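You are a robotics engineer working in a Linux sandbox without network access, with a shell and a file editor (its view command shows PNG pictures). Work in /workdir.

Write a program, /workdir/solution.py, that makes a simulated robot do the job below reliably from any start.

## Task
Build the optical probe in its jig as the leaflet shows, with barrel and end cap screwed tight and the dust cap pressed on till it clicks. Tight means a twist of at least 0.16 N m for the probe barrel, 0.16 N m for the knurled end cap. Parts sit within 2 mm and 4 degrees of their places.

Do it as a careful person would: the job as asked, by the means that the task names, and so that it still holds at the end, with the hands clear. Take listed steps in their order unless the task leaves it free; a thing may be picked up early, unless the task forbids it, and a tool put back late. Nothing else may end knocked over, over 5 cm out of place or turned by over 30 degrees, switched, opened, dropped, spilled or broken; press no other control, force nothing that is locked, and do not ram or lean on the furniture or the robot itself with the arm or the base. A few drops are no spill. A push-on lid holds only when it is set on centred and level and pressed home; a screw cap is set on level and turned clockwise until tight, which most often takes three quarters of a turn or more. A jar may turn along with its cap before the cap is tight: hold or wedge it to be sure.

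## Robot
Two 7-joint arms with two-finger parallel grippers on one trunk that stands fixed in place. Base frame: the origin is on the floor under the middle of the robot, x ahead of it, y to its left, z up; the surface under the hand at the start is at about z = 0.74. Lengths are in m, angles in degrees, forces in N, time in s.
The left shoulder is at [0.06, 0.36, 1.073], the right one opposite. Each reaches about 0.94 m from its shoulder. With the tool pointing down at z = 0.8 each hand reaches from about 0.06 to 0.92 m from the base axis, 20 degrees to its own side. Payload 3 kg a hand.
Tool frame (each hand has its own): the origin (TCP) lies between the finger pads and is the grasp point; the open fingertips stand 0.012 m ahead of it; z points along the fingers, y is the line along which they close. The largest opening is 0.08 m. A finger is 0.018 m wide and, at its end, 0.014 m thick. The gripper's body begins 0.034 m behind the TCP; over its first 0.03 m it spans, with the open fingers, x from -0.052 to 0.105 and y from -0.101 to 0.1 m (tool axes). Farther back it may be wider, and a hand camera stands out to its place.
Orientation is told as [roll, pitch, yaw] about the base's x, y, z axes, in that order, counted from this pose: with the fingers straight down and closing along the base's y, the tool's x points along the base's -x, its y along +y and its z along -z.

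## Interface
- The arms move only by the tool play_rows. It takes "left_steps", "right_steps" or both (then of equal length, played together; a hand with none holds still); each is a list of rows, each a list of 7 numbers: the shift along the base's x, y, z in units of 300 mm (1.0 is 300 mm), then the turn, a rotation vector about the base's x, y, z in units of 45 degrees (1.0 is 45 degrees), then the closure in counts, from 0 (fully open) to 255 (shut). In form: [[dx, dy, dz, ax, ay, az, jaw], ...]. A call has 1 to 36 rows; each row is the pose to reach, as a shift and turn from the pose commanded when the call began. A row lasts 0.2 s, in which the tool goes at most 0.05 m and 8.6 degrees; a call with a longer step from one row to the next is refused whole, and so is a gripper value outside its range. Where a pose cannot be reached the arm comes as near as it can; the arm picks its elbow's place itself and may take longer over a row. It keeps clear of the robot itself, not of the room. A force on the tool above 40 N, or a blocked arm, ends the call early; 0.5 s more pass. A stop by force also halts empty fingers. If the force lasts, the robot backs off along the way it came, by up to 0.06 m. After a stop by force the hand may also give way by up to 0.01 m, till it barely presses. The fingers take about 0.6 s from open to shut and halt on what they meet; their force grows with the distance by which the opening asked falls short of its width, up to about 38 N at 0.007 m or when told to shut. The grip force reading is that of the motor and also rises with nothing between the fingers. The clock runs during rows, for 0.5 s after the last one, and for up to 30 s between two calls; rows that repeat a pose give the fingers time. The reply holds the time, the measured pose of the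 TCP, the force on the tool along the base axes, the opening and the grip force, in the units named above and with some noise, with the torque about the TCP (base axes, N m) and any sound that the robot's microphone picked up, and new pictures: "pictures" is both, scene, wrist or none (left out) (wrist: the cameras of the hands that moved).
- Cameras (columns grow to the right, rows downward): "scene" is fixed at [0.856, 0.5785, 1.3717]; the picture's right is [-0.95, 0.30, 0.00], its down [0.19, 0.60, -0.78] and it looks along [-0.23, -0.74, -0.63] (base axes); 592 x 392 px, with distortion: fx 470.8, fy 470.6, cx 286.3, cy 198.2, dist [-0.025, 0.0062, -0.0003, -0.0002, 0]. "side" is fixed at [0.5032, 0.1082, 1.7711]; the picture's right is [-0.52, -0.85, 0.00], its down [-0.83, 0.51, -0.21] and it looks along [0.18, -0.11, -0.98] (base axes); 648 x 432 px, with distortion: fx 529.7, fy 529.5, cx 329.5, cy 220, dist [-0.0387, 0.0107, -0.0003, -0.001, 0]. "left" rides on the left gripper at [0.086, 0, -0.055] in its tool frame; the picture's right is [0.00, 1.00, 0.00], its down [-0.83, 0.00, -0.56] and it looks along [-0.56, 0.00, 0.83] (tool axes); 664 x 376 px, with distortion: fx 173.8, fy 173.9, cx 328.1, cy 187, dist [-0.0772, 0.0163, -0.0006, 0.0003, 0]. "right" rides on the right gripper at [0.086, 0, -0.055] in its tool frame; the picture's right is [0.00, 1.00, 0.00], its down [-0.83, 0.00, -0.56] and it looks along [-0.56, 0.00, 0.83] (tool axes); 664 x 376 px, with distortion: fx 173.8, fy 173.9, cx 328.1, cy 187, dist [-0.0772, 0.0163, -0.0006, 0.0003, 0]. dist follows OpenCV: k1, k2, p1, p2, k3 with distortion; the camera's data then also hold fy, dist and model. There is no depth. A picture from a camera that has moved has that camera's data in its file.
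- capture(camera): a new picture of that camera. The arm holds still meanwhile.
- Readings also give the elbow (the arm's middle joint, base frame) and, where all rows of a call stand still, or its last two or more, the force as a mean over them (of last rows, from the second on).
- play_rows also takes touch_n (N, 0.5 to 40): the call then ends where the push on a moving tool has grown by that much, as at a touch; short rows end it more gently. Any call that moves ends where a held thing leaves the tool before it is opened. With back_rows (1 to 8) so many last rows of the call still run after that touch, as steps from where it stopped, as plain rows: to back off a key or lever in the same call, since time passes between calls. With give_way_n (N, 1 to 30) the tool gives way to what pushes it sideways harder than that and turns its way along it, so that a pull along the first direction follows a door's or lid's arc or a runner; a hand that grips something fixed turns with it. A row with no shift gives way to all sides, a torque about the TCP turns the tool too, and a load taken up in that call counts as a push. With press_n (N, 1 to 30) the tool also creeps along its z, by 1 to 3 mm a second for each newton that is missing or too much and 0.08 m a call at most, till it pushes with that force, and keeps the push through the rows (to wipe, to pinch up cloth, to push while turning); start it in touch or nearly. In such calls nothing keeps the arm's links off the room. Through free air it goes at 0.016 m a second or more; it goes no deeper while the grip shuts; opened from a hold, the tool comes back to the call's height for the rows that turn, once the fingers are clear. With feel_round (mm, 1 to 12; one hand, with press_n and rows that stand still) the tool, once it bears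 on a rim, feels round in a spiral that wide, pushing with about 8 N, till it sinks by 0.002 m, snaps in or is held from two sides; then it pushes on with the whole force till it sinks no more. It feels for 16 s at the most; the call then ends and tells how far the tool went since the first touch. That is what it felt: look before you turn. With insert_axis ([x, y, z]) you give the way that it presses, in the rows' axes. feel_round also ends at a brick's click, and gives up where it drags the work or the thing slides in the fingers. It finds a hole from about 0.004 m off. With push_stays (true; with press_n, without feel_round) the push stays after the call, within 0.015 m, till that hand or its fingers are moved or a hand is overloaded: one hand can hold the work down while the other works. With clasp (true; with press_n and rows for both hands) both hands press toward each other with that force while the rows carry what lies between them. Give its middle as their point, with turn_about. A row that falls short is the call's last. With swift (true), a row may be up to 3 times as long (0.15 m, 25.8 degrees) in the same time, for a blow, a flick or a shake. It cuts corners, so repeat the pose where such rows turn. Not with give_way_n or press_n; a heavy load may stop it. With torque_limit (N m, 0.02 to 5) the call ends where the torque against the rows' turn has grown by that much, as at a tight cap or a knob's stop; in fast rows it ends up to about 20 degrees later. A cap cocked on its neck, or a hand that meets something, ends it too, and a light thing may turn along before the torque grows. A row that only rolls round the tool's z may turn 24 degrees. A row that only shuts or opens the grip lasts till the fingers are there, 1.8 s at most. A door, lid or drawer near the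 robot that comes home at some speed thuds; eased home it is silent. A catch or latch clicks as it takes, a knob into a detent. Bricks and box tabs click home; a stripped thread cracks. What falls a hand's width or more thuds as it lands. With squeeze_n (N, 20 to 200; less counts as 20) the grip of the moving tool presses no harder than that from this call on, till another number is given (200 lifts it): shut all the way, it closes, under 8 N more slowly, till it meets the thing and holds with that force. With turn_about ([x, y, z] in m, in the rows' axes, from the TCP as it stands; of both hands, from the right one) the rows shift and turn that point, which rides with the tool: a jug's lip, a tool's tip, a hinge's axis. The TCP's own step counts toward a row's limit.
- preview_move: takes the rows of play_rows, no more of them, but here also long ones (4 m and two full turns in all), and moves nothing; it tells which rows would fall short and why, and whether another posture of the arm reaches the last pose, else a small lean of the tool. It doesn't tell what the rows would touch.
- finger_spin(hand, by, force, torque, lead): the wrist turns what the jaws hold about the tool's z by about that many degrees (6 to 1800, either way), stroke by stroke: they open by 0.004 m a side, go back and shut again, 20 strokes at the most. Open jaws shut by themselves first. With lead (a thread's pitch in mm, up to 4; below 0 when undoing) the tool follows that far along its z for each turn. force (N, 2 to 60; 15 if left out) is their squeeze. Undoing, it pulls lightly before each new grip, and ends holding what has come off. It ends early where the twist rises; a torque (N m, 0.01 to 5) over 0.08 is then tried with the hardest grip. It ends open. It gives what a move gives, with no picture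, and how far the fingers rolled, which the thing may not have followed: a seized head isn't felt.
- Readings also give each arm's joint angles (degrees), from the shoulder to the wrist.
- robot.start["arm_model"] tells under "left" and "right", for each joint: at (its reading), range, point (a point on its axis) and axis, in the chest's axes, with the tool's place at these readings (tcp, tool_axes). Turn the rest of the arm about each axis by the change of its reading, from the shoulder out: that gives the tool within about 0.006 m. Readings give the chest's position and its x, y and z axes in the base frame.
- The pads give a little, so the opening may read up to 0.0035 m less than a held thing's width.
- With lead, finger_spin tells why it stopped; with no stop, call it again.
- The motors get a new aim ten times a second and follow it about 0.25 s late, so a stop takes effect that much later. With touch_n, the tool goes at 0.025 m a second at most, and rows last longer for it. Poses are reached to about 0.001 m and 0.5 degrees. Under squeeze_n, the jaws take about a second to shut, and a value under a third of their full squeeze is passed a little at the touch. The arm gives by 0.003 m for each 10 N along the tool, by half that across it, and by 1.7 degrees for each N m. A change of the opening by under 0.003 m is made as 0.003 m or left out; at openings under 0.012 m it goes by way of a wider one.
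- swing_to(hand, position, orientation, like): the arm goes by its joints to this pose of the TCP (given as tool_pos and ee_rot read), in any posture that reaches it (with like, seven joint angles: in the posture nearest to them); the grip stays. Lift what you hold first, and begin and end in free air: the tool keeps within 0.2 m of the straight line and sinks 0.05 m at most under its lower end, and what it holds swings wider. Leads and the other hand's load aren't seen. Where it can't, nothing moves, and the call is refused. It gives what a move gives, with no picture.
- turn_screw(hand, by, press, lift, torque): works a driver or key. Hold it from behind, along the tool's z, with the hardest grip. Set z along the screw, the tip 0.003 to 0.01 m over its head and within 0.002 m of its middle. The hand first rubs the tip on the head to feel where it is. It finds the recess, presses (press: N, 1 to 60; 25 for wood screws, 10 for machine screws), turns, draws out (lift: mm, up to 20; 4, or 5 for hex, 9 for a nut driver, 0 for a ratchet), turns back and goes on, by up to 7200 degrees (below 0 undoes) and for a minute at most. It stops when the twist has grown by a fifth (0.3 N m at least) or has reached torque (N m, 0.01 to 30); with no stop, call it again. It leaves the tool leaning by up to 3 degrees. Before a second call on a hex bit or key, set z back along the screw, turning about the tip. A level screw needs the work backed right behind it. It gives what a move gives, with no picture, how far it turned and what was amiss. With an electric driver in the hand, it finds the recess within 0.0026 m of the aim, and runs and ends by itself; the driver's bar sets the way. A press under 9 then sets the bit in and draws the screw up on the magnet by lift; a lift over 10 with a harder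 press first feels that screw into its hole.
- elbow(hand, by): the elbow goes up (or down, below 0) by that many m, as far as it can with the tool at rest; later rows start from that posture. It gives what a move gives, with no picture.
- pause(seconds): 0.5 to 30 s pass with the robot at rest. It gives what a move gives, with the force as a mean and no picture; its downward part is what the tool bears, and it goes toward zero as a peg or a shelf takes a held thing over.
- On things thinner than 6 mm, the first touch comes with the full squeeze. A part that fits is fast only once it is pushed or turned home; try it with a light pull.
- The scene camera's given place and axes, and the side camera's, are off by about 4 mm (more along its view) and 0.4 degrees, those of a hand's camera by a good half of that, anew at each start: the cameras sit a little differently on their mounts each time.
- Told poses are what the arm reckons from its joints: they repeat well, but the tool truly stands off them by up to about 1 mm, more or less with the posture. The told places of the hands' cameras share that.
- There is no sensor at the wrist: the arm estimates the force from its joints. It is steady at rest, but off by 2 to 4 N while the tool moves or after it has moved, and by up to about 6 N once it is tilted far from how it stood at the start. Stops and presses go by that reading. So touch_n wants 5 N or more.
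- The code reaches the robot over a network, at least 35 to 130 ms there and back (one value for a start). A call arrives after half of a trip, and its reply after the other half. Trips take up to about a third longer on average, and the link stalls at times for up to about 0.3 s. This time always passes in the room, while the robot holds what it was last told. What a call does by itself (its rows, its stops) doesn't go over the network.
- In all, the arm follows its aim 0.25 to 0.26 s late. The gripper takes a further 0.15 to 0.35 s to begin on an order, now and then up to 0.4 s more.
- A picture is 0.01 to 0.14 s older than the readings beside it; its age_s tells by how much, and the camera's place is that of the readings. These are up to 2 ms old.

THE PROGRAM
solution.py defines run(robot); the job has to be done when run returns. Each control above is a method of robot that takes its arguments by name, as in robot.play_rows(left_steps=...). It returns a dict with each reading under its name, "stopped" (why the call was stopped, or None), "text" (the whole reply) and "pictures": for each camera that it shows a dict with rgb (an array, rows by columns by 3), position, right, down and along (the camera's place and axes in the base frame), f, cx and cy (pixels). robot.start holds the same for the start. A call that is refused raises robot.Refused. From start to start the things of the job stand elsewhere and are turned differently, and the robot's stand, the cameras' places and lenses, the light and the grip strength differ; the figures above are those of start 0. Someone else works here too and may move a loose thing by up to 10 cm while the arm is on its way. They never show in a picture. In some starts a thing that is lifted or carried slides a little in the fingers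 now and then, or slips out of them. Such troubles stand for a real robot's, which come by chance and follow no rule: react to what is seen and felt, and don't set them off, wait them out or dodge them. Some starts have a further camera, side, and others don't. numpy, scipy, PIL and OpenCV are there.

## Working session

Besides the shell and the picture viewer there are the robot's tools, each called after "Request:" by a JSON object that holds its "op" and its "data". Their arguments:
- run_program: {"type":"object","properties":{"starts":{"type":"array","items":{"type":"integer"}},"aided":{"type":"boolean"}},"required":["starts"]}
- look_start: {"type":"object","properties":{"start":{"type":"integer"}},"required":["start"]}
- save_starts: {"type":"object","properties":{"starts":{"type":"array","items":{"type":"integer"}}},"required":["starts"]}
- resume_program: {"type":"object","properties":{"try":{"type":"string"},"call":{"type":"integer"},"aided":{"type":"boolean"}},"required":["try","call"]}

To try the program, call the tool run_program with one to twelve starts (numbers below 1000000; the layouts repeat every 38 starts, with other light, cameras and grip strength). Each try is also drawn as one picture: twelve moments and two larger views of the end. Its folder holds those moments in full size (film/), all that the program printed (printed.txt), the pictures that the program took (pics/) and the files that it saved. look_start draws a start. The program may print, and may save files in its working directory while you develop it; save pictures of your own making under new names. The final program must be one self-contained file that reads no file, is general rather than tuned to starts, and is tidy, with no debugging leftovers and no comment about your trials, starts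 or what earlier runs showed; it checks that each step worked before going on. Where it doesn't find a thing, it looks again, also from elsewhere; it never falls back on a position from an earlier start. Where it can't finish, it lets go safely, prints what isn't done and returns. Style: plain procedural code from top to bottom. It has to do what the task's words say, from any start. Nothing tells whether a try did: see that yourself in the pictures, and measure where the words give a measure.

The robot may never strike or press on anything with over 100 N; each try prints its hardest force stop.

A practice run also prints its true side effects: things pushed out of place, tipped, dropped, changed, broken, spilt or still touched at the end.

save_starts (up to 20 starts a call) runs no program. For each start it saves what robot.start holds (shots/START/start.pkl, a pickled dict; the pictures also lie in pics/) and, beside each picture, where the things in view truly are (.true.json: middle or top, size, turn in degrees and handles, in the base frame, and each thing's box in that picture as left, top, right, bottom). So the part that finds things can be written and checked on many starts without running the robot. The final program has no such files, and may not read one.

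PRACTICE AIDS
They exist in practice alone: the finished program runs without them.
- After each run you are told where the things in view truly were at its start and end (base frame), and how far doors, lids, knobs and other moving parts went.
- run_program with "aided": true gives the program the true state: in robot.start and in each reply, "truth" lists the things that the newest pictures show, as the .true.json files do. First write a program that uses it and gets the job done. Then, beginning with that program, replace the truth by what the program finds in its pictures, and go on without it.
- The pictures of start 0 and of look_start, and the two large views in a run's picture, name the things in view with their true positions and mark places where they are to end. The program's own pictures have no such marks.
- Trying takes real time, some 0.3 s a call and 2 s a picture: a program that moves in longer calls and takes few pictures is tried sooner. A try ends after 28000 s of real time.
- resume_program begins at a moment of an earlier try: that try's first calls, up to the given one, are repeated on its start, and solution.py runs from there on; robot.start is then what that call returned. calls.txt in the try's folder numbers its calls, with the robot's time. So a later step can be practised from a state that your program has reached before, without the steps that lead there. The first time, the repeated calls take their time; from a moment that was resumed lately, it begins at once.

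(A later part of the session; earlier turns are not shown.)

```bash
cd /workdir && ls src dev && wc -l src/*.py && cat dev/build.sh && cat src/a_head.py src/b_pictures.py
```

```text
dev:
_resume.py
brief.sh
build.sh
cam.py
colours.pkl
core.py
data.py
drop.py
dropsum.sh
dry.py
dryall.sh
dust.py
ed.py
edges.py
elb.py
exp1.py
exp2.py
go.py
hooks.py
jigs.pkl
jigs.py
leaf.py
leafs.pkl
leafs.py
lib0.py
lib1.py
mont.py
mover.py
phantom.py
resume.sh
rev.py
rings.py
slides.py
slips.py
t1.py
t10.py
t11.py
t12.py
t13.py
t14.py
t15.py
t16.py
t17.py
t18.py
t19.py
t2.py
t20.py
t21.py
t22.py
t23.py
t24.py
t25.py
t26.py
t3.py
t30.py
t31.py
t4.py
t5.py
t6.py
t7.py
t8.py
t9.py
truth.py
vis1.py

src:
a_head.py
b_pictures.py
c_finding.py
d_arms.py
e_steps.py
f_build.py
  153 src/a_head.py
  203 src/b_pictures.py
  219 src/c_finding.py
  256 src/d_arms.py
  327 src/e_steps.py
  267 src/f_build.py
 1425 total
#!/bin/bash
cd /workdir; cat src/[a-y]_*.py > dev/core.py
if [ "$1" = final ]; then cp dev/core.py solution.py; else cat dev/core.py dev/hooks.py "$@" > solution.py; fi
python3 -m py_compile solution.py && rm -rf __pycache__
"""Builds the optical probe in its jig, in the order of the leaflet.

The hand cameras find the things by matching the outlines of their known shapes. The right hand
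assembles; a part that it cannot take from straight above is first stood on a free spot.

A pose of a part is (foot, axis): the middle of its lower end and the unit vector to its top.
A stance of a hand is (x, y, z, yaw, tilt, roll): tilt turns it about the line along which the
fingers close and lifts the camera's side when positive; roll slants that line.
"""
from contextlib import suppress
from itertools import product

import cv2
import numpy as np
from scipy.optimize import least_squares
from scipy.spatial.transform import Rotation

MM = 0.001
UP = np.array([0.0, 0.0, 1.0])
TABLE = 0.74
PLATE = np.array([45, 60, 12]) * MM
BOSS, BOSS_TOP, SOCKET = 31.5 * MM, TABLE + 36 * MM, 32.2 * MM
HEX = 31.5 * MM
LEAFLET_LEAN = np.radians(30)

NOSE, BARREL, END_CAP, DUST_CAP = "probe nose", "probe barrel", "knurled end cap", "dust cap"
RINGS = {"blue lens cell": (22, "blue"), "spacer tube": (26, "brass"), "red aperture stop": (18, "red"),
         "green lens cell": (21, "green"), "black baffle ring": (18, "black"),
         "purple filter cell": (19, "purple"), "pressure ring": (18, "grey")}
ORDER = [NOSE, *RINGS, BARREL, END_CAP, DUST_CAP]
THREADED = (BARREL, END_CAP)

# Shapes in mm: tubes (inner radius, outer radius, from, to, paint) and the circles
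# (radius, height) that show as edges.
TUBES = {
    NOSE: [(0, 17, 0, 24, "grey"), (12, 25, 24, 39, "grey"), (0, 12, 39, 42, "glass"), (16.3, 20, 39, 49, "grey")],
    BARREL: [(20.7, 24, 0, 119, "black"), (24, 26, 2, 21, "ribs")],
    END_CAP: [(0, 20, 0, 8, "grey"), (0, 25.4, 8, 22, "grey"), (0, 4.7, 22, 34, "brass")],
    DUST_CAP: [(4.8, 9, 0, 13, "orange"), (0, 9, 13, 20, "orange")],
}
RIMS = {
    NOSE: [(20, 49), (16.3, 49), (12, 42.5), (25, 39), (25, 24), (20, 39), (17, 0)],
    BARREL: [(24, 119), (20.7, 119), (26, 21), (26, 2), (24, 0), (20.7, 0)],
    END_CAP: [(25.4, 22), (4.7, 34), (25.4, 8), (4.7, 22), (20, 0)],
    DUST_CAP: [(9, 20), (9, 0), (4.8, 0)],
}
# Where the TCP grips above the foot and how far the part sinks into the one before (mm), and
# the tilts at which it can come to rest when it has fallen.
GRIP = {NOSE: 39, BARREL: 106, END_CAP: 20, DUST_CAP: 16}
SINK = {NOSE: 24, BARREL: 110, END_CAP: 8, DUST_CAP: 12}
LOOSE = {BARREL: 4.5 * MM, END_CAP: 4.5 * MM, DUST_CAP: 2 * MM}  # how high they stand before they are driven home
HOME = 1.8 * MM  # how far from its seat a part may be felt to stand
RESTS = {NOSE: (0, 69, 90, 180), BARREL: (0, 91), END_CAP: (0, 57, 90, 150), DUST_CAP: (0, 90, 180)}
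for ring, (tall, tone) in RINGS.items():
    TUBES[ring] = [(12, 15.85, 0, 6, tone), (12, 20, 6, tall - 6, tone), (16.3, 20, tall - 6, tall, tone)]
    RIMS[ring] = [(20, tall), (16.3, tall), (12, tall - 6), (20, 6), (15.85, 0), (12, 0)]
    GRIP[ring], SINK[ring], RESTS[ring] = max(20, tall - 3), 6, (0, 57, 90, 180)
# On the table, what shows through their open bores tells these two from the nose with its window.
BORES = {name: [(0, 12, 0, 0.1, "not teal")] for name in ("pressure ring", "black baffle ring")}
HEIGHT = {name: max(tube[3] for tube in tubes) * MM for name, tubes in TUBES.items()}
FACE = {**HEIGHT, END_CAP: 22 * MM}  # how high above its foot the fingertips meet a part
RADIUS = {name: max(tube[1] for tube in tubes) * MM for name, tubes in TUBES.items()}
WIDTH = {**{name: 2 * radius for name, radius in RADIUS.items()}, BARREL: 48 * MM}

# Hues in degrees, in the plane of log(red / green) and log(blue / green) against the table's colour.
HUES = {"blue": 132, "brass": -69, "red": 2, "green": -155, "purple": 57, "orange": -43}
# The plainer a part looks, the later it is searched for, when the others are ruled out.
PLAIN = [BARREL, "black baffle ring", NOSE, END_CAP, "pressure ring"]
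PITCH, TIGHT = 1.5, 0.25  # the threads' pitch in mm, and the twist in N m to which they are turned
SEEN, FAINT = 0.45, 0.3  # the least scores at which a part counts as seen, and as seen where it is expected

# What the program knows as it goes, above all:
#   now: the newest readings; jig, socket yaw, leaflet: where those were found
#   loose, built: the poses of the parts on the table and in the jig; held, grasp: the part in a hand
#   last, rests: where a missing part was and how it may lie; failed: stances that did not work
#   error, midline: how the cameras sit on the hands, and where the right one shows the middle of the jaws
state = {}


class Trouble(Exception):
    """A step did not work."""


def unit(v):
    return v / np.linalg.norm(v, axis=-1, keepdims=True)


def heading(angle):
    angle = np.radians(angle)
    return np.stack([np.cos(angle), np.sin(angle), 0 * angle], -1)


def bearing(v):
    return float(np.degrees(np.arctan2(v[1], v[0])))


def wrapped(angle, period=360):
    return (angle + period / 2) % period - period / 2


def angle_between(a, b):
    return float(np.degrees(np.arccos(np.clip(a @ b, -1, 1))))


def leaning(azimuth, tilt):
    return heading(azimuth) * np.sin(np.radians(tilt)) + UP * np.cos(np.radians(tilt))


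def apart(a, b):
    return float(np.hypot(a[0] - b[0], a[1] - b[1]))


def at_height(p, z):
    return np.array([p[0], p[1], z])


def spokes(axis, count):
    first = unit(np.cross(axis, [1.0, 0, 0] if abs(axis[2]) > 0.7 else UP))
    angles = (np.arange(count) + 0.5)[:, None] * 2 * np.pi / count
    return np.cos(angles) * first + np.sin(angles) * np.cross(axis, first)


def box(x, y, z, step=1000):
    """Points on the faces of a box whose spans are given in mm."""
    ticks = [np.linspace(low, high, 2 + int((high - low) / step)) for low, high in (x, y, z)]
    points = np.stack(np.meshgrid(*ticks), -1).reshape(-1, 3)
    return points[((points == points[0]) | (points == points[-1])).any(1)] * MM


def middle(name, pose):
    return pose[0] + pose[1] * HEIGHT[name] / 2


def top_of(name, pose):
    return pose[0] + pose[1] * HEIGHT[name]


def upright(pose):
    return pose[1][2] > 0.99


def hull_of(name, pose):
    out = spokes(pose[1], 16)
    return np.vstack([pose[0] + (z * pose[1] + outer * out) * MM for _, outer, low, high, _ in TUBES[name]
                      for z in np.linspace(low, high, 2 + int((high - low) / 20))])


def resting(name, place, axis, level=TABLE):
    """The pose with this axis and its middle over `place` in which the part touches the level."""
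    lowest = min(z * axis[2] - outer * np.hypot(axis[0], axis[1])
                 for _, outer, low, high, _ in TUBES[name] for z in (low, high))
    return at_height(at_height(place, 0) - axis * HEIGHT[name] / 2, level - lowest * MM), axis


# ---------------------------------------------------------------- pictures

def mounted(view, error):
    """The view with its camera shifted and turned on the mount by `error`."""
    place, axes = view["told"]
    return {**view, "place": place + axes @ error[:3], "axes": axes @ Rotation.from_rotvec(error[3:]).as_matrix()}


def project(view, points):
    q = (points - view["place"]) @ view["axes"]
    depth = np.maximum(q[..., 2], 0.01)
    x, y = np.clip(q[..., 0] / depth, -4, 4), np.clip(q[..., 1] / depth, -4, 4)
    k1, k2, p1, p2, k3 = view["dist"]
    r = x * x + y * y
    g = 1 + r * (k1 + r * (k2 + r * k3))
    return view["centre"] + view["focal"] * np.stack(
        [x * g + 2 * p1 * x * y + p2 * (r + 2 * x * x), y * g + p1 * (r + 2 * y * y) + 2 * p2 * x * y], -1)


def read(image, pixels, kind=cv2.INTER_LINEAR):
    """The image's values at a 2-D array of pixel places; zero outside of it."""
    pixels = pixels.astype(np.float32)
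    return cv2.remap(image, pixels[..., 0], pixels[..., 1], kind)


def blank(mask, view, points, margin):
    """Blanks the convex outline of the points in the mask."""
    hull = cv2.convexHull(np.clip(project(view, points), -2000, 2000).round().astype(np.int32))
    cv2.fillConvexPoly(mask, hull, 0)
    cv2.polylines(mask, [hull], True, 0, margin)


def make_view(picture, error, fingers):
    """A hand camera's picture with its geometry, its edges and its colours against the table's."""
    u, _, vt = np.linalg.svd(np.column_stack([picture["right"], picture["down"], picture["along"]]))
    rgb = picture["rgb"].astype(np.float32)
    view = mounted({"told": (np.array(picture["position"], float), u @ vt), "rgb": rgb,
                    "focal": np.array([picture["f"], picture["fy"]]), "dist": np.array(picture["dist"], float),
                    "centre": np.array([picture["cx"], picture["cy"]])}, error)
    view["open"] = np.zeros(rgb.shape[:2], np.float32)
    view["open"][3:int(0.82 * len(rgb)), 3:-3] = 1
    for points in fingers:
        blank(view["open"], view, points, 3)

    soft = cv2.GaussianBlur(rgb, (0, 0), 1.0)
    table = project(view, table_grid(view["place"], 0.25, 0.01))
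    bare = read(soft, table)[read(view["open"], table) > 0.99]
    logs = np.log((soft + 10) / (np.median(bare, 0) + 10))
    red, blue, light = logs[..., 0] - logs[..., 1], logs[..., 2] - logs[..., 1], logs.mean(2)
    hue, strength = np.degrees(np.arctan2(blue, red)), np.hypot(red, blue)
    coloured = np.clip((strength - 0.13) / 0.1, 0, 1)
    paint = {name: coloured * np.exp(-(wrapped(hue - own) / 20) ** 4) for name, own in HUES.items()}
    paint["blue"] *= np.clip((strength - 0.12 + 0.3 * np.minimum(light, 0)) / 0.1, 0, 1)
    paint["teal"] = np.clip((0.14 * np.minimum(light, 0) - red - 0.01) / 0.06, 0, 1) * (blue > 0)
    paint["black"] = np.clip((-light - 0.45) / 0.25, 0, 1) * np.clip((0.55 - strength) / 0.15, 0, 1)
    paint["black"] *= 1 - paint["teal"] / 2
    paint["grey"] = np.clip((light + 0.95) / 0.25, 0, 1) * np.clip((0.25 - strength) / 0.1, 0, 1)
    paint["glass"] = np.maximum(paint["teal"], 0.45 * paint["black"])
    paint["not black"], paint["not teal"] = 1 - paint["black"], 1 - paint["teal"]
    view["paint"], view["light"] = paint, light

    # Edge strength with the doubled angle of its direction, so that light-dark equals dark-light.
    sharp = soft - 0.7 * cv2.GaussianBlur(rgb, (0, 0), 3.5)
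    gx, gy = (cv2.Sobel(sharp, cv2.CV_32F, dx, 1 - dx) / 8 for dx in (1, 0))
    xx, yy, xy = (gx * gx).sum(2), (gy * gy).sum(2), (gx * gy).sum(2)
    view["grain"] = float(np.median((xx + yy)[view["open"] > 0]))
    view["edges"] = np.dstack([xx - yy, 2 * xy]) / (xx + yy + 6 * view["grain"] + 6)[..., None]
    texture = cv2.GaussianBlur(np.linalg.norm(view["edges"], axis=2), (0, 0), 2)
    paint["ribs"] = 0.25 + 0.75 * paint["grey"] * np.clip(texture / 0.2 - 1, 0, 1)
    return view


def table_grid(centre, half, step, z=TABLE):
    ticks = np.arange(-half, half + step / 2, step)
    x, y = np.meshgrid(centre[0] + ticks, centre[1] + ticks, indexing="ij")
    return np.stack([x, y, np.full_like(x, z)], -1)


def nearest_edges(view, pixels, normals, reach):
    """For each pixel, how far along its normal the best edge lies, and that edge's weight."""
    ticks = np.arange(-reach - 2.5, reach + 2.6, 0.25)
    along = normals @ [[0, 1], [-1, 0]]
    lines = sum(read(view["rgb"], (pixels + side * along)[:, None] + ticks[:, None] * normals[:, None],
                     cv2.INTER_CUBIC) for side in (-1, 0, 1)) / 3
    lines = cv2.GaussianBlur(lines, (17, 1), 2.4)
    slope = np.linalg.norm(np.gradient(lines, 0.25, axis=1), axis=2)
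    peak = (slope >= np.roll(slope, 1, 1)) & (slope >= np.roll(slope, -1, 1)) & (np.abs(ticks) <= reach)
    best = np.clip((peak * slope * (1 - 0.5 * (ticks / reach) ** 2)).argmax(1), 1, len(ticks) - 2)
    line = np.arange(len(pixels))
    before, top, after = slope[line, best - 1], slope[line, best], slope[line, best + 1]
    shift = ticks[best] + 0.125 * np.clip((before - after) / np.minimum(before - 2 * top + after, -1e-6), -1, 1)
    return shift, peak[line, best] * top ** 2 / (top ** 2 + 12 * view["grain"] + 20)


def in_picture(view, points, tangents):
    """Pixels of outline points and the outline's normals there."""
    pixels = project(view, points)
    return pixels, unit(project(view, points + 1e-4 * tangents) - pixels + 1e-12) @ [[0, 1], [-1, 0]]


def doubled(normals):
    """The directions at twice the angles of these, as a view keeps its edges."""
    return np.stack([normals[:, 0] ** 2 - normals[:, 1] ** 2, 2 * normals[:, 0] * normals[:, 1]], 1)


def hidden(name, pose, points, eye):
    """Which points the part covers, seen from `eye`."""
    steps = np.r_[np.arange(1, 20, 1.5), np.arange(20, 130, 5)] * MM
    rays = (points[:, None] + steps[:, None] * unit(eye - points)[:, None] - pose[0]) / MM
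    z = rays @ pose[1]
    r = np.sqrt(np.maximum((rays ** 2).sum(2) - z * z, 0))
    return np.any([(r > inner + 0.1 if inner else True) & (r < outer - 0.1) & (z > low + 0.1) & (z < high - 0.1)
                   for inner, outer, low, high, _ in TUBES[name]], axis=(0, 2))


def outline(name, pose, eye, rims=None, spacing=2.5):
    """Points and tangents of the part's visible edges: its rims and the sides of its tubes."""
    foot, axis = pose
    points, tangents = [], []
    for radius, height in rims or RIMS[name]:
        out = spokes(axis, int(2 * np.pi * radius / spacing))
        points.append(foot + (height * axis + radius * out) * MM)
        tangents.append(np.cross(axis, out))
    toward = eye - foot - axis * ((eye - foot) @ axis)
    for _, outer, low, high, _ in [] if rims else TUBES[name]:
        cosine = outer * MM / max(np.linalg.norm(toward), 1e-6)
        for side in (-1, 1) if cosine < 0.8 else ():
            out = cosine * unit(toward) + side * np.sqrt(1 - cosine ** 2) * np.cross(axis, unit(toward))
            heights = np.arange(low + spacing / 2, high, spacing / np.sqrt(1 - (unit(eye - foot) @ axis) ** 2))
            points.append(foot + (heights[:, None] * axis + outer * out) * MM)
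            tangents.append(np.tile(axis, (len(heights), 1)))
    points, tangents = np.vstack(points), np.vstack(tangents)
    seen = ~hidden(name, pose, points, eye)
    return points[seen], tangents[seen]


def skin(view, name, pose):
    """The paints that must show, each with its points: on the tubes, and round a black part."""
    foot, axis = pose
    out = spokes(axis, 12)
    faces, on_table = [], bool(middle(name, pose)[2] < TABLE + 0.07)
    for inner, outer, low, high, paint in TUBES[name] + BORES.get(name, []) * on_table:
        circles = [((inner + outer) / 2, high + 0.2), ((inner + outer) / 2, low - 0.2)]
        circles += [(outer, z) for z in np.linspace(low, high, 3 + int((high - low) / 15))[1:-1]]
        points = np.vstack([foot + (z * axis + r * out) * MM for r, z in circles])
        faces.append((paint, points[~hidden(name, pose, points, view["place"])]))
    if TUBES[name][0][4] == "black" and on_table:
        hull = hull_of(name, pose) - middle(name, pose)
        rim = cv2.convexHull(project(view, middle(name, pose) + hull).astype(np.float32), returnPoints=False)
        faces += [("not black", middle(name, pose) + 1.3 * arc) for arc in np.array_split(hull[rim.ravel()], 4)]
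    return [(paint, points) for paint, points in faces if len(points) > 3]


def match(view, name, pose, shifts):
    """How well the part, moved by each of the shifts, agrees with the picture (0 to 1)."""
    points, tangents = outline(name, pose, view["place"], spacing=4)
    _, normals = in_picture(view, points, tangents)
    pixels = project(view, points + shifts[:, None])
    shown = read(view["open"], pixels)
    agreement = (read(view["edges"], pixels) * doubled(normals)).sum(2)
    edges = (shown * agreement).sum(1) / np.maximum(shown.sum(1), 0.7 * len(points))
    paints = [np.ones(len(shifts))]
    for paint, face in skin(view, name, pose) if view["paint"] else []:
        pixels = project(view, face + shifts[:, None])
        shown = read(view["open"], pixels)
        paints.append(((shown * read(view["paint"][paint], pixels)).sum(1) + 1) / (shown.sum(1) + 1))
    return (np.maximum(edges, 0) + 0.15) / 1.15 * np.clip((np.min(paints, 0) - 0.2) / 0.5, 0.01, 1)


def moved(name, pose, change):
    """The pose shifted by change[:3] and turned about its middle by change[3:]."""
    axis = Rotation.from_rotvec(change[3:]).apply(pose[1])
    return middle(name, pose) + change[:3] - axis * HEIGHT[name] / 2, axis


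def fit(views, name, pose, freedoms, rims=None, reaches=(3, 2, 1.5)):
    """Fits the outline to the edges; `freedoms` are rows of six by which the pose may change.

    Returns the pose and the share of the outline that lies on an edge.
    """
    freedoms = np.array(freedoms, float)
    for reach in reaches:
        centre = middle(name, pose)
        found = []
        for view in views:
            points, tangents = outline(name, pose, view["place"], rims, spacing=1.5)
            pixels, normals = in_picture(view, points, tangents)
            shift, weight = nearest_edges(view, pixels, normals, reach)
            shown = read(view["open"], pixels[None])[0] > 0.99
            motions = [free[:3] + np.cross(free[3:], points - centre) for free in freedoms]
            slopes = np.stack([((project(view, points + 1e-5 * m) - pixels) * normals).sum(1) / 1e-5
                               for m in motions], 1)
            found.append((slopes[shown], shift[shown], weight[shown]))
        slopes, shift, weight = (np.concatenate(part) for part in zip(*found))
        step = np.zeros(len(freedoms))
        for scale in (reach, reach / 2, reach / 3, reach / 4):
            trust = weight / (1 + ((shift - slopes @ step) / scale) ** 2) ** 2
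            normal = slopes.T @ (slopes * trust[:, None])
            step = np.linalg.solve(normal + np.diag(1e-3 * np.diag(normal) + 1), slopes.T @ (trust * shift))
        pose = moved(name, pose, step @ freedoms)
    return pose, float(np.sum(weight * (np.abs(shift - slopes @ step) < 0.6)) / max(len(weight), 20))
```

```bash
cd /workdir && cat src/c_finding.py
```

```text
# ---------------------------------------------------------------- finding things in a view

FLAT = np.eye(6)[[0, 1]]
FLAT_AND_YAW = np.eye(6)[[0, 1, 5]]


def best_shift(view, name, pose, half, step):
    shifts = table_grid((0, 0), half, step, 0).reshape(-1, 3)
    scores = match(view, name, pose, shifts)
    return float(scores.max()), (pose[0] + shifts[scores.argmax()], pose[1])


def best_of(found):
    return max(found, key=lambda one: one[0], default=(0, None))


def polish(view, name, pose):
    """The score and pose after fitting the part, on its level, to the edges nearby."""
    pose, _ = fit([view], name, pose, FLAT if abs(pose[1][2]) > 0.99 else FLAT_AND_YAW)
    return float(match(view, name, pose, np.zeros((1, 3)))[0]), pose


def search(view, name, place, tilt):
    """The score and best pose near `place` of the part resting on the table at this tilt."""
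    pixel = np.linalg.norm(view["place"] - at_height(place, TABLE)) / view["focal"][0]
    half = 0.3 * HEIGHT[name] + 0.012
    step = max(1.4 * pixel, half / 10)
    blurred = {**view, "edges": cv2.GaussianBlur(view["edges"], (0, 0), 0.4 * step / pixel)}
    rough = [best_shift(blurred, name, resting(name, place, leaning(azimuth, tilt)), half, step)
             for azimuth in range(0, 360 if tilt % 180 else 1, 12)]
    score, first = best_of(rough)
    found = []
    for score, pose in (score, first), best_of(one for one in rough if one[1][1][:2] @ first[1][:2] < 0):
        if score > 0.15:
            turns = [leaning(bearing(pose[1]) + turn, tilt) for turn in (range(-9, 10, 3) if tilt % 180 else [0])]
            _, pose = best_of(best_shift(view, name, resting(name, middle(name, pose), axis), 1.5 * step, step / 4)
                              for axis in turns)
            found.append(polish(view, name, pose))
    return best_of(found)


def leaflet_points(leaflet, across, up):
    """Points on the leaflet's face, from the middle of its lower edge to the right and up."""
    x, y, yaw = (np.asarray(value)[..., None] for value in leaflet)
    back, cos, sin = up * np.sin(LEAFLET_LEAN), np.cos(np.radians(yaw)), np.sin(np.radians(yaw))
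    x, y = x + back * cos + across * sin, y + back * sin - across * cos
    return np.stack([x, y, np.broadcast_to(TABLE + up * np.cos(LEAFLET_LEAN), x.shape)], -1)


def find_leaflet(views):
    """Place and yaw of the leaflet's lower edge and a score, from the pictures printed on it."""
    marks = [("dark", [(u, v) for u in (100, 108, 173, 181) for v in (18, 33, 62, 77)]
              + [(19, 50), (19, 62), (19, 74)]),
             ("paper", [(u, v) for u in (88, 194) for v in (18, 48, 77)] + [(u, 6) for u in (100, 140, 180)]
              + [(u, v) for u in (-5, 45) for v in (55, 75)] + [(124, 48), (156, 48)]),
             ("orange", [(140, 48), (-82, 50), (-82, 57), (-52, 86)]),
             ("green", [(-171, 146), (-150, 146), (-160, 140)]), ("purple", [(-11, 146), (10, 146), (0, 140)])]
    paints = [{**view["paint"], "dark": np.clip(-view["light"] / 0.3, 0, 1),
               "paper": view["paint"]["grey"] * np.clip(view["light"] / 0.3 + 1, 0, 1)} for view in views]
    best = np.array([0.88, -0.1, 0.0])
    for spans, steps in [((0.2, 0.3, 15), (0.008, 0.008, 3)), ((0.012, 0.012, 3), (0.002, 0.002, 0.5))]:
        grid = np.meshgrid(*[b + np.arange(-s, s + d / 2, d) for b, s, d in zip(best, spans, steps)], indexing="ij")
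        tries = [values.reshape(len(values), -1) for values in grid]
        total = 0
        for paint, spots in marks:
            points = leaflet_points(tries, *(np.array(spots).T * MM))
            likeness = shown = 0
            for view, images in zip(views, paints):
                pixels = project(view, points.reshape(len(points), -1, 3))
                visible = read(view["open"], pixels)
                likeness, shown = likeness + read(images[paint], pixels) * visible, shown + visible
            total = total + (likeness / np.maximum(shown, 1)).reshape(points.shape[:3]).mean(2) / len(marks)
        best = np.array([values.ravel()[total.argmax()] for values in tries])
    return total.max(), best


def find_jig(view):
    """A score and the rough middle of the jig: a dark socket in a light boss on a blue-grey plate."""
    places = table_grid(view["place"], 0.22, 0.003, BOSS_TOP)

    def around(image, radius, drop=0.0):
        return np.array([read(image, project(view, places + radius * out - drop * UP)) for out in spokes(UP, 12)])

    contrast = np.sort(around(view["light"], 0.025), 0)[2] - around(view["light"], 0.01).max(0)
    plate = around(view["paint"]["teal"], 0.042, 0.024).mean(0)
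    score = np.maximum(contrast, 0) * plate * around(view["open"], 0.03).min(0)
    return score.max(), places.reshape(-1, 3)[score.argmax()]


def hexagon(width, yaw, count):
    """Points on the sides of a level hexagon about the origin, and the sides' outward normals."""
    out = heading(np.repeat(yaw + 60.0 * np.arange(6), count))
    return width * (out / 2 + np.tile(np.linspace(-0.22, 0.22, count), 6)[:, None] * np.cross(UP, out)), out


def boss_edges(centre, yaw):
    """Points on the jig's socket and on the rim round it, with normals into the light face."""
    sides, out = hexagon(SOCKET, yaw, 8)
    return centre + np.vstack([sides, BOSS * spokes(UP, 48)]), np.vstack([out, -spokes(UP, 48)])


def fit_socket(views, centre):
    """The socket's middle and yaw, the camera's error on the hand, and the misfit in pixels."""
    def contrast(view, yaw):
        points, out = boss_edges(centre, yaw)
        dark, light = (read(view["light"], project(view, points + shifts[:, None] + d * out)) for d in (-MM, MM))
        return np.clip(light - dark, -0.3, 0.3).mean(1)

    def misfit(x):
        points, _ = boss_edges(at_height(x, BOSS_TOP), x[2])
        gaps = [weight * (((project(mounted(view, x[4:]), points) - pixels) * normals).sum(1) + x[3])
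                for view, (pixels, normals, weight) in zip(views, sights)]
        return np.concatenate(gaps + [x[4:7] / 0.005, x[7:] / 0.005])

    shifts = table_grid((0, 0), 0.014, 0.001, 0).reshape(-1, 3)
    scores = np.array([[contrast(view, yaw) for view in views] for yaw in range(0, 60, 5)])
    turn = scores.max(2).sum(1).argmax()
    x = np.r_[centre[:2], 5.0 * turn, np.zeros(7)]  # middle, yaw, the edges' blur, the camera's error
    guesses = [(view, boss_edges(centre + shifts[score.argmax()], x[2])) for view, score in zip(views, scores[turn])]
    for reach in (5, 2, 1.5):
        sights = []
        for view, (points, out) in guesses:
            pixels, normals = in_picture(view, points, np.cross(UP, out))
            shift, weight = nearest_edges(view, pixels, normals, reach)
            sights.append((pixels + shift[:, None] * normals, normals, weight * read(view["open"], pixels[None])[0]))
        result = least_squares(misfit, x, loss="soft_l1", f_scale=reach / 8, x_scale=np.r_[MM, MM, 1, 1, [MM] * 6],
                               max_nfev=15)
        x = result.x
        guesses = [(mounted(view, x[4:]), boss_edges(at_height(x, BOSS_TOP), x[2])) for view in views]
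    return at_height(x, BOSS_TOP), x[2], x[4:], float(np.percentile(np.abs(result.fun), 75))


def hex_scores(view, pose, yaws):
    """For each yaw of the nose's flats, how well its hexagonal end agrees with the view's edges."""
    scores = []
    for yaw in yaws:
        sides, out = hexagon(HEX, yaw, 12)
        corners = np.repeat(HEX / np.sqrt(3) * heading(yaw + 30 + 60.0 * np.arange(6)), 6, 0)
        points = pose[0] + np.vstack([sides, corners + np.tile(np.linspace(2, 12, 6), 6)[:, None] * MM * UP])
        toward = unit(at_height(view["place"] - pose[0], 0))
        facing = np.r_[out @ toward > 0.25, unit(corners) @ toward > 0]
        facing &= ~hidden(NOSE, pose, points + 1.5 * MM * unit((points - pose[0]) * [1, 1, 0]), view["place"])
        pixels, normals = in_picture(view, points, np.vstack([np.cross(UP, out), np.tile(UP, (36, 1))]))
        scores.append((read(view["edges"], pixels[None])[0] * doubled(normals)).sum(1)[facing].mean())
    return np.array(scores)


def in_sight(view, place):
    """Whether the view shows this place of the table whole and steeply enough."""
    corners = at_height(place, TABLE + 0.02) + 0.022 * spokes(UP, 6)
    return (apart(view["place"], place) < 1.05 * (view["place"][2] - TABLE)
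            and read(view["open"], project(view, corners)[None]).min() > 0.99)


def loose_but(name):
    return {other: pose for other, pose in state["loose"].items() if other != name}


def free_table(view, known):
    """A mask of the view without the leaflet, the jig and the known parts."""
    mask = view["open"].copy()
    for across in np.arange(-0.213, 0.2, 0.0426):
        strip = leaflet_points(state["leaflet"], across + np.repeat([0, 0.0426], 4), np.tile([0, 0.1, 0.2, 0.31], 2))
        blank(mask, view, strip, 5)
    blank(mask, view, at_height(state["jig"], TABLE) + PLATE * box((-1, 1), (-1, 1), (0, 1)) / MM, 3)
    blank(mask, view, np.vstack([state["jig"] - drop * UP + BOSS * spokes(UP, 12) for drop in (0, 0.024)]), 5)
    for name, pose in {**state["built"], **known}.items():
        blank(mask, view, hull_of(name, pose), 5)
    return mask


def shows(view, mask, name, pose):
    """Whether the part in this pose is in sight and mostly within the mask."""
    return in_sight(view, middle(name, pose)) and read(mask, project(view, hull_of(name, pose))[None]).mean() > 0.5


def find_part(view, name, mask):
    """The score and pose of the best likeness of the part within the mask."""
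    view = {**view, "edges": view["edges"] * mask[..., None]}
    _, radius, _, high, paint = min(TUBES[name], key=lambda tube: tube[4] == "grey")
    places = table_grid(view["place"], 1.1 * (view["place"][2] - TABLE), 0.002, TABLE + 0.8 * min(high, 40) * MM)

    def spread(image, mm):
        return cv2.GaussianBlur(read(image, project(view, places)), (0, 0), mm / 2)

    densities = []
    if paint != "grey":
        painted = view["paint"][paint] * mask
        densities.append(spread(painted, 0.6 * radius) - spread(painted, 2 * radius))
    if TUBES[name][0][4] == "grey" and (paint == "grey" or len(state["rests"][name]) > 1):
        # On a round thing the edges run all ways, so that their doubled angles cancel.
        straight = np.linalg.norm(spread(view["edges"], 14), axis=2)
        densities.append(spread(np.linalg.norm(view["edges"], axis=2), 14) - straight - 0.08)
    found = []
    for density in densities:
        peaks = (density >= cv2.dilate(density, np.ones((15, 15)))) & (density > 0.04)
        peaks &= read(mask, project(view, places)) > 0
        candidates = places[peaks][np.argsort(-density[peaks])[:4]]
        found += [search(view, name, place, tilt) for place in candidates for tilt in state["rests"][name]]
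    return best_of((score, pose) for score, pose in found if pose and shows(view, mask, name, pose))


def update_map(views, least=SEEN):
    """Confirms the loose parts that should be in the views, and searches them for the missing ones."""
    loose, doubtful = state["loose"], {}
    for name, pose in list(loose.items()):
        showing = [view for view in views if shows(view, free_table(view, loose_but(name)), name, pose)]
        score, seen = best_of(polish(view, name, best_shift(view, name, pose, 0.008, 0.001)[1]) for view in showing)
        if score > SEEN:
            loose[name] = seen
        elif showing:
            state["last"][name], doubtful[name] = middle(name, loose.pop(name)), [(score, seen)]
    for name in [name for name in ORDER if name not in PLAIN] + PLAIN:
        if name not in loose and name not in state["built"] and name not in state["held"].values():
            found = [find_part(view, name, free_table(view, loose)) for view in views]
            score, pose = best_of(found + doubtful.get(name, []))
            if score > (FAINT if name in doubtful else least):
                loose[name] = pose
```

```bash
cd /workdir && cat src/d_arms.py
```

```text
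# ---------------------------------------------------------------- room and reach

SIDE = {"left": 1, "right": -1}
OTHER = {"left": "right", "right": "left"}
PARKING = {"left": np.array([0.33, 0.38, 1.33]), "right": np.array([0.42, -0.55, 1.0])}
FOLDED = [0, -45, 0, 120, 0, 105, 0]  # the parked left arm's joints
LEFTMOST = 0.5  # a wall stands by the table's left end, so the robot keeps within its own width there
DOWNWARD = np.diag([-1.0, 1, -1])
CAMERA = np.array([0.086, 0.0, -0.055])
BODY = np.vstack([box((-30, 30), (-101, 101), (-160, -34), 13), box((-52, -30), (-16, 16), (-80, -45), 10),
                  box((30, 72), (-8, 8), (-95, -55), 10), box((68, 105), (-14, 14), (-74, -36), 10)]
                 + [0.047 * spokes(UP, 16) - back * UP for back in np.arange(0.1, 0.3, 0.02)])
FINGER = [box((-9, 9), (0, 14), (-8, 12), 7),
          np.vstack([box((-9, 9), (8, 17), (-9, -8), 7), box((-12, 12), (0, 28), (-34, -30), 7)])]


def stance_at(place, yaw=0.0, tilt=0.0, roll=0.0):
    return np.r_[place, yaw, tilt, roll]


def axes_of(stance):
    return Rotation.from_euler("yxz", stance[[4, 5, 3]], degrees=True).as_matrix() @ DOWNWARD


def raised(stance, by):
    return stance + stance_at(by * UP)


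def shoulder(hand):
    return np.array([0.06, 0.36 * SIDE[hand], 1.073])


def fingers(opening):
    """Points on each finger's end and on its root, in the tool frame."""
    return [(points + [0, opening / 2, 0]) * [1, side, 1] for points in FINGER for side in (-1, 1)]


def wrist_and_elbow(hand, stance, ease):
    """Where they stand with the elbow up, or None if the arm cannot take this stance.

    `ease` (0 to 1) is the share of the usual margin that is kept from the arm's limits.
    """
    back, across, along = axes_of(stance).T
    outward = unit(at_height(stance[:3] - shoulder(hand), 0))
    wrist = stance[:3] - 0.207 * along - 0.088 * outward
    for _ in range(3):
        span, line = np.linalg.norm(wrist - shoulder(hand)), unit(wrist - shoulder(hand))
        ahead = (span ** 2 + 0.327 ** 2 - 0.393 ** 2) / (2 * span)
        elbow = shoulder(hand) + ahead * line + np.sqrt(max(0.327 ** 2 - ahead ** 2, 0)) * unit(UP - line[2] * line)
        bend = unit(wrist - elbow) - (unit(wrist - elbow) @ along) * along
        wrist = stance[:3] - 0.207 * along - 0.088 * unit(bend)
    level = bearing(outward) - stance[3]
    twist = SIDE[hand] * (level + wrapped(bearing([-bend @ back, bend @ across]) - level))
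    if (0.22 + 0.02 * ease < np.linalg.norm(wrist - shoulder(hand)) < 0.716 - 0.01 * ease
            and bend @ outward > 0.05 + 0.1 * ease and abs(twist - 45) < 152 - 12 * ease):
        return wrist, elbow
    return None


def distances(points, parts):
    """How far each point is from the nearest of the leaflet, the jig and the parts."""
    x, y, yaw = state["leaflet"]
    back, across, up = ((points - [x, y, TABLE]) @ np.array([heading(yaw), heading(yaw + 90), UP]).T).T
    front = up * np.sin(LEAFLET_LEAN) - back * np.cos(LEAFLET_LEAN)
    gaps = [np.max([front, -back, np.abs(across) - 0.21, up - 0.265], 0) - 0.005,
            np.linalg.norm(np.maximum(np.abs(points - at_height(state["jig"], TABLE)) - PLATE, 0), axis=1)]
    low, high = points.min(0) - 0.2, points.max(0) + 0.2
    shapes = [(pose, RADIUS[name], HEIGHT[name]) for name, pose in parts.items()
              if ((pose[0] > low) & (pose[0] < high)).all()]
    for (foot, axis), radius, height in shapes + [((state["jig"], -UP), BOSS, BOSS_TOP - TABLE)]:
        z = (points - foot) @ axis
        r = np.sqrt(np.maximum(((points - foot) ** 2).sum(1) - z * z, 0))
        gaps.append(np.hypot(np.maximum(r - radius, 0), np.maximum(np.abs(z - height / 2) - height / 2, 0)))
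    return np.min(gaps, 0)


def room(hand, stance, opening, load=(), floor=0.003, parts=None, ease=1):
    """The least gap round the hand, its load and its forearm; -1 if out of reach or too low."""
    arm = wrist_and_elbow(hand, stance, ease)
    if arm is None or arm[0][2] < TABLE + 0.11 or np.linalg.norm(arm[0] - PARKING[OTHER[hand]]) < 0.23 + 0.02 * ease:
        return -1.0
    points = stance[:3] + np.vstack([BODY, *fingers(opening), *load]) @ axes_of(stance).T
    heights = points[:, 2] - TABLE
    if heights.min() < floor or heights[:len(BODY)].min() < 0.011 or points[:, 1].max() > LEFTMOST:
        return -1.0
    parts = {**state["built"], **state["loose"]} if parts is None else parts
    forearm = np.vstack([np.linspace(stance[:3] - 0.207 * axes_of(stance)[:, 2], arm[0], 4), np.linspace(*arm, 12)])
    return min(distances(points, parts).min(), distances(forearm, parts).min() - 0.075)


def lowest_stance(stance, body=True):
    """The least height of the TCP at which the fingers, and the body too, keep off the table."""
    upward = axes_of(stance)[2]
    return TABLE + max(0.0039 - (np.vstack(fingers(0.07)) @ upward).min(), body * (0.0111 - (BODY @ upward).min()))


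def yaws_at(hand, place, step=15):
    return bearing(place[:3] - shoulder(hand)) - SIDE[hand] * np.arange(-90.0, 181, step)


# ---------------------------------------------------------------- moving

def call(control, **arguments):
    """Runs one control of the robot and keeps its readings."""
    try:
        reply = getattr(state["robot"], control)(**arguments)
    except state["robot"].Refused as refusal:
        raise Trouble(f"the robot refused {control}: {refusal}") from refusal
    state["now"].update(reply)
    state["clicked"] |= "snap" in str(reply.get("heard"))
    return reply


def tool(hand):
    """The measured place and axes of the hand's TCP."""
    turn = Rotation.from_euler("xyz", state["now"][hand + "_ee_rot"], degrees=True)
    return np.array(state["now"][hand + "_tool_pos"]), turn.as_matrix() @ DOWNWARD


def opening_of(hand):
    return state["now"][hand + "_opening"]


def stance_of(hand):
    place, axes = tool(hand)
    tilt, roll, yaw = Rotation.from_matrix(axes @ DOWNWARD).as_euler("yxz", degrees=True)
    return stance_at(place, state["yaw"][hand] + wrapped(yaw - state["yaw"][hand]), tilt, roll)


def rows_to(hand, stances):
    place, axes = tool(hand)
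    turns = [Rotation.from_matrix(axes_of(stance) @ axes.T).as_rotvec(degrees=True) for stance in stances]
    return [np.r_[(stance[:3] - place) / 0.3, turn / 45] for stance, turn in zip(stances, turns)]


def play(hand, rows, **options):
    """Plays rows of shift and turn; returns why they were stopped, if they were."""
    steps = [[*map(float, row), state["jaw"][hand]] for row in rows]
    stopped = call("play_rows", **{hand + "_steps": steps}, **options)["stopped"]
    check_hold(hand, stopped)
    return stopped


def check_hold(hand, stopped):
    name = state["held"].get(hand)
    if name and ("left the tool" in (stopped or "") or opening_of(hand) < WIDTH[name] - 0.012):
        del state["held"][hand]
        state["last"][name], state["rests"][name] = tool(hand)[0], RESTS[name]
        raise Trouble(f"the {name} slipped out of the fingers")


def through(corners, step=0.04):
    """Stances that lead straight from each of these to the next."""
    stances = []
    for start, end in zip(corners, corners[1:]):
        count = max(np.linalg.norm(end[:3] - start[:3]) / step, np.linalg.norm(end[3:] - start[3:]) / (190 * step))
        stances += list(np.linspace(start, end, 1 + int(np.ceil(count)))[1:])
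    return stances or corners[-1:]


def keep_elbow_up(hand):
    """Undoes the sideways drift of the elbow, which the planning does not reckon with."""
    arm = wrist_and_elbow(hand, stance_of(hand), 0)
    if arm and np.linalg.norm(arm[1] - state["now"][hand + "_elbow"]) > (0.07 if hand == "left" else 0.12):
        check_hold(hand, call("elbow", hand=hand, by=0.1)["stopped"])


def follow(hand, stances):
    """Moves through the stances and comes to rest in the last."""
    for first in range(0, len(stances), 20):
        keep_elbow_up(hand)
        stretch = stances[first:first + 20]
        state["yaw"][hand] = stretch[len(stretch) // 2][3]
        stopped = play(hand, rows_to(hand, stretch + stretch[-1:] * 2))
        if stopped or np.linalg.norm(tool(hand)[0] - stretch[-1][:3]) > 0.008:
            raise Trouble(f"the {hand} hand did not get there ({stopped or 'out of reach'})")


def go_straight(hand, goal):
    follow(hand, through([stance_of(hand), goal]))


def settle(hand, stance):
    """Takes out what is left of the way to the stance."""
    for _ in range(4):
        row = rows_to(hand, [stance])[0]
        if np.linalg.norm(row[:2]) * 0.3 < 0.3 * MM and abs(row[2]) * 0.3 < MM and np.abs(row[3:]).max() * 45 < 0.35:
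            break
        play(hand, [row] * 3)


def shift(hand, by, step=0.02, **options):
    """Moves the hand straight by a vector; returns why it was stopped, if it was."""
    count = 1 + int(np.linalg.norm(by) / step)
    return play(hand, [np.r_[by * (k + 1) / count / 0.3, 0, 0, 0] for k in range(count)], **options)


def set_jaws(hand, opening):
    state["jaw"][hand] = int(round(255 * (1 - min(opening, 0.08) / 0.08)))
    play(hand, [np.zeros(6)] * 2)


def route(hand, start, goal, opening, load=(), ease=0):
    """Stances that lead up, across at the least safe height and down, gently with a load; None if there are none."""
    for pull in (0, 0.1, 0.2):
        for z in np.arange(min(start[2], goal[2], 1.19), 1.2, 0.012):
            ends = [raised(stance, max(z - stance[2], 0)) for stance in (start, goal)]
            inner = [end + stance_at(pull * at_height(shoulder(hand) - end[:3], 0)) for end in ends]
            way = [ends[0], *inner, ends[1]]
            if all(room(hand, stance, opening, load, 0.06, ease=ease) > 0.014 + 0.006 * ease
                   for stance in [*ends, *through(way, 0.02)]):
                return through([start, *way, goal], 0.02 if load else 0.04)
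    return None


def go_round(hand, goal):
    """Takes the hand and its load to the stance by a free way."""
    load = [hull_of(state["held"][hand], state["grasp"])] if hand in state["held"] else []
    stances = route(hand, stance_of(hand), goal, opening_of(hand), load)
    if stances is None:
        raise Trouble(f"there is no free way for the {hand} hand")
    follow(hand, stances)


def parked(hand):
    return np.linalg.norm(tool(hand)[0] - PARKING[hand]) < 0.02


def park(hand):
    """Takes the hand out of the way; the left arm swings there by its joints, which keeps its elbow off the wall."""
    goal = stance_at(PARKING[hand])
    if hand == "left" and not parked(hand):
        x, _, z = tool(hand)[0]
        shift(hand, max((0.98 if x > 0.55 else 0.92) - z, 0) * UP, 0.04)
        with suppress(Trouble):
            call("swing_to", hand=hand, position=PARKING[hand].tolist(), orientation=[0, 0, 0], like=FOLDED)
            state["yaw"][hand] = 0
    if parked(hand):
        return
    if "jig" in state and tool(hand)[0][2] < 1.0:
        go_round(hand, goal)
    else:
        go_straight(hand, goal)


def travel(hand, goal):
    park(OTHER[hand])
    go_round(hand, goal)


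def look(hand):
    picture = call("capture", camera=hand)["pictures"][hand]
    place, axes = tool(hand)
    return make_view(picture, state["error"][hand], [place + points @ axes.T for points in fingers(opening_of(hand))])
```

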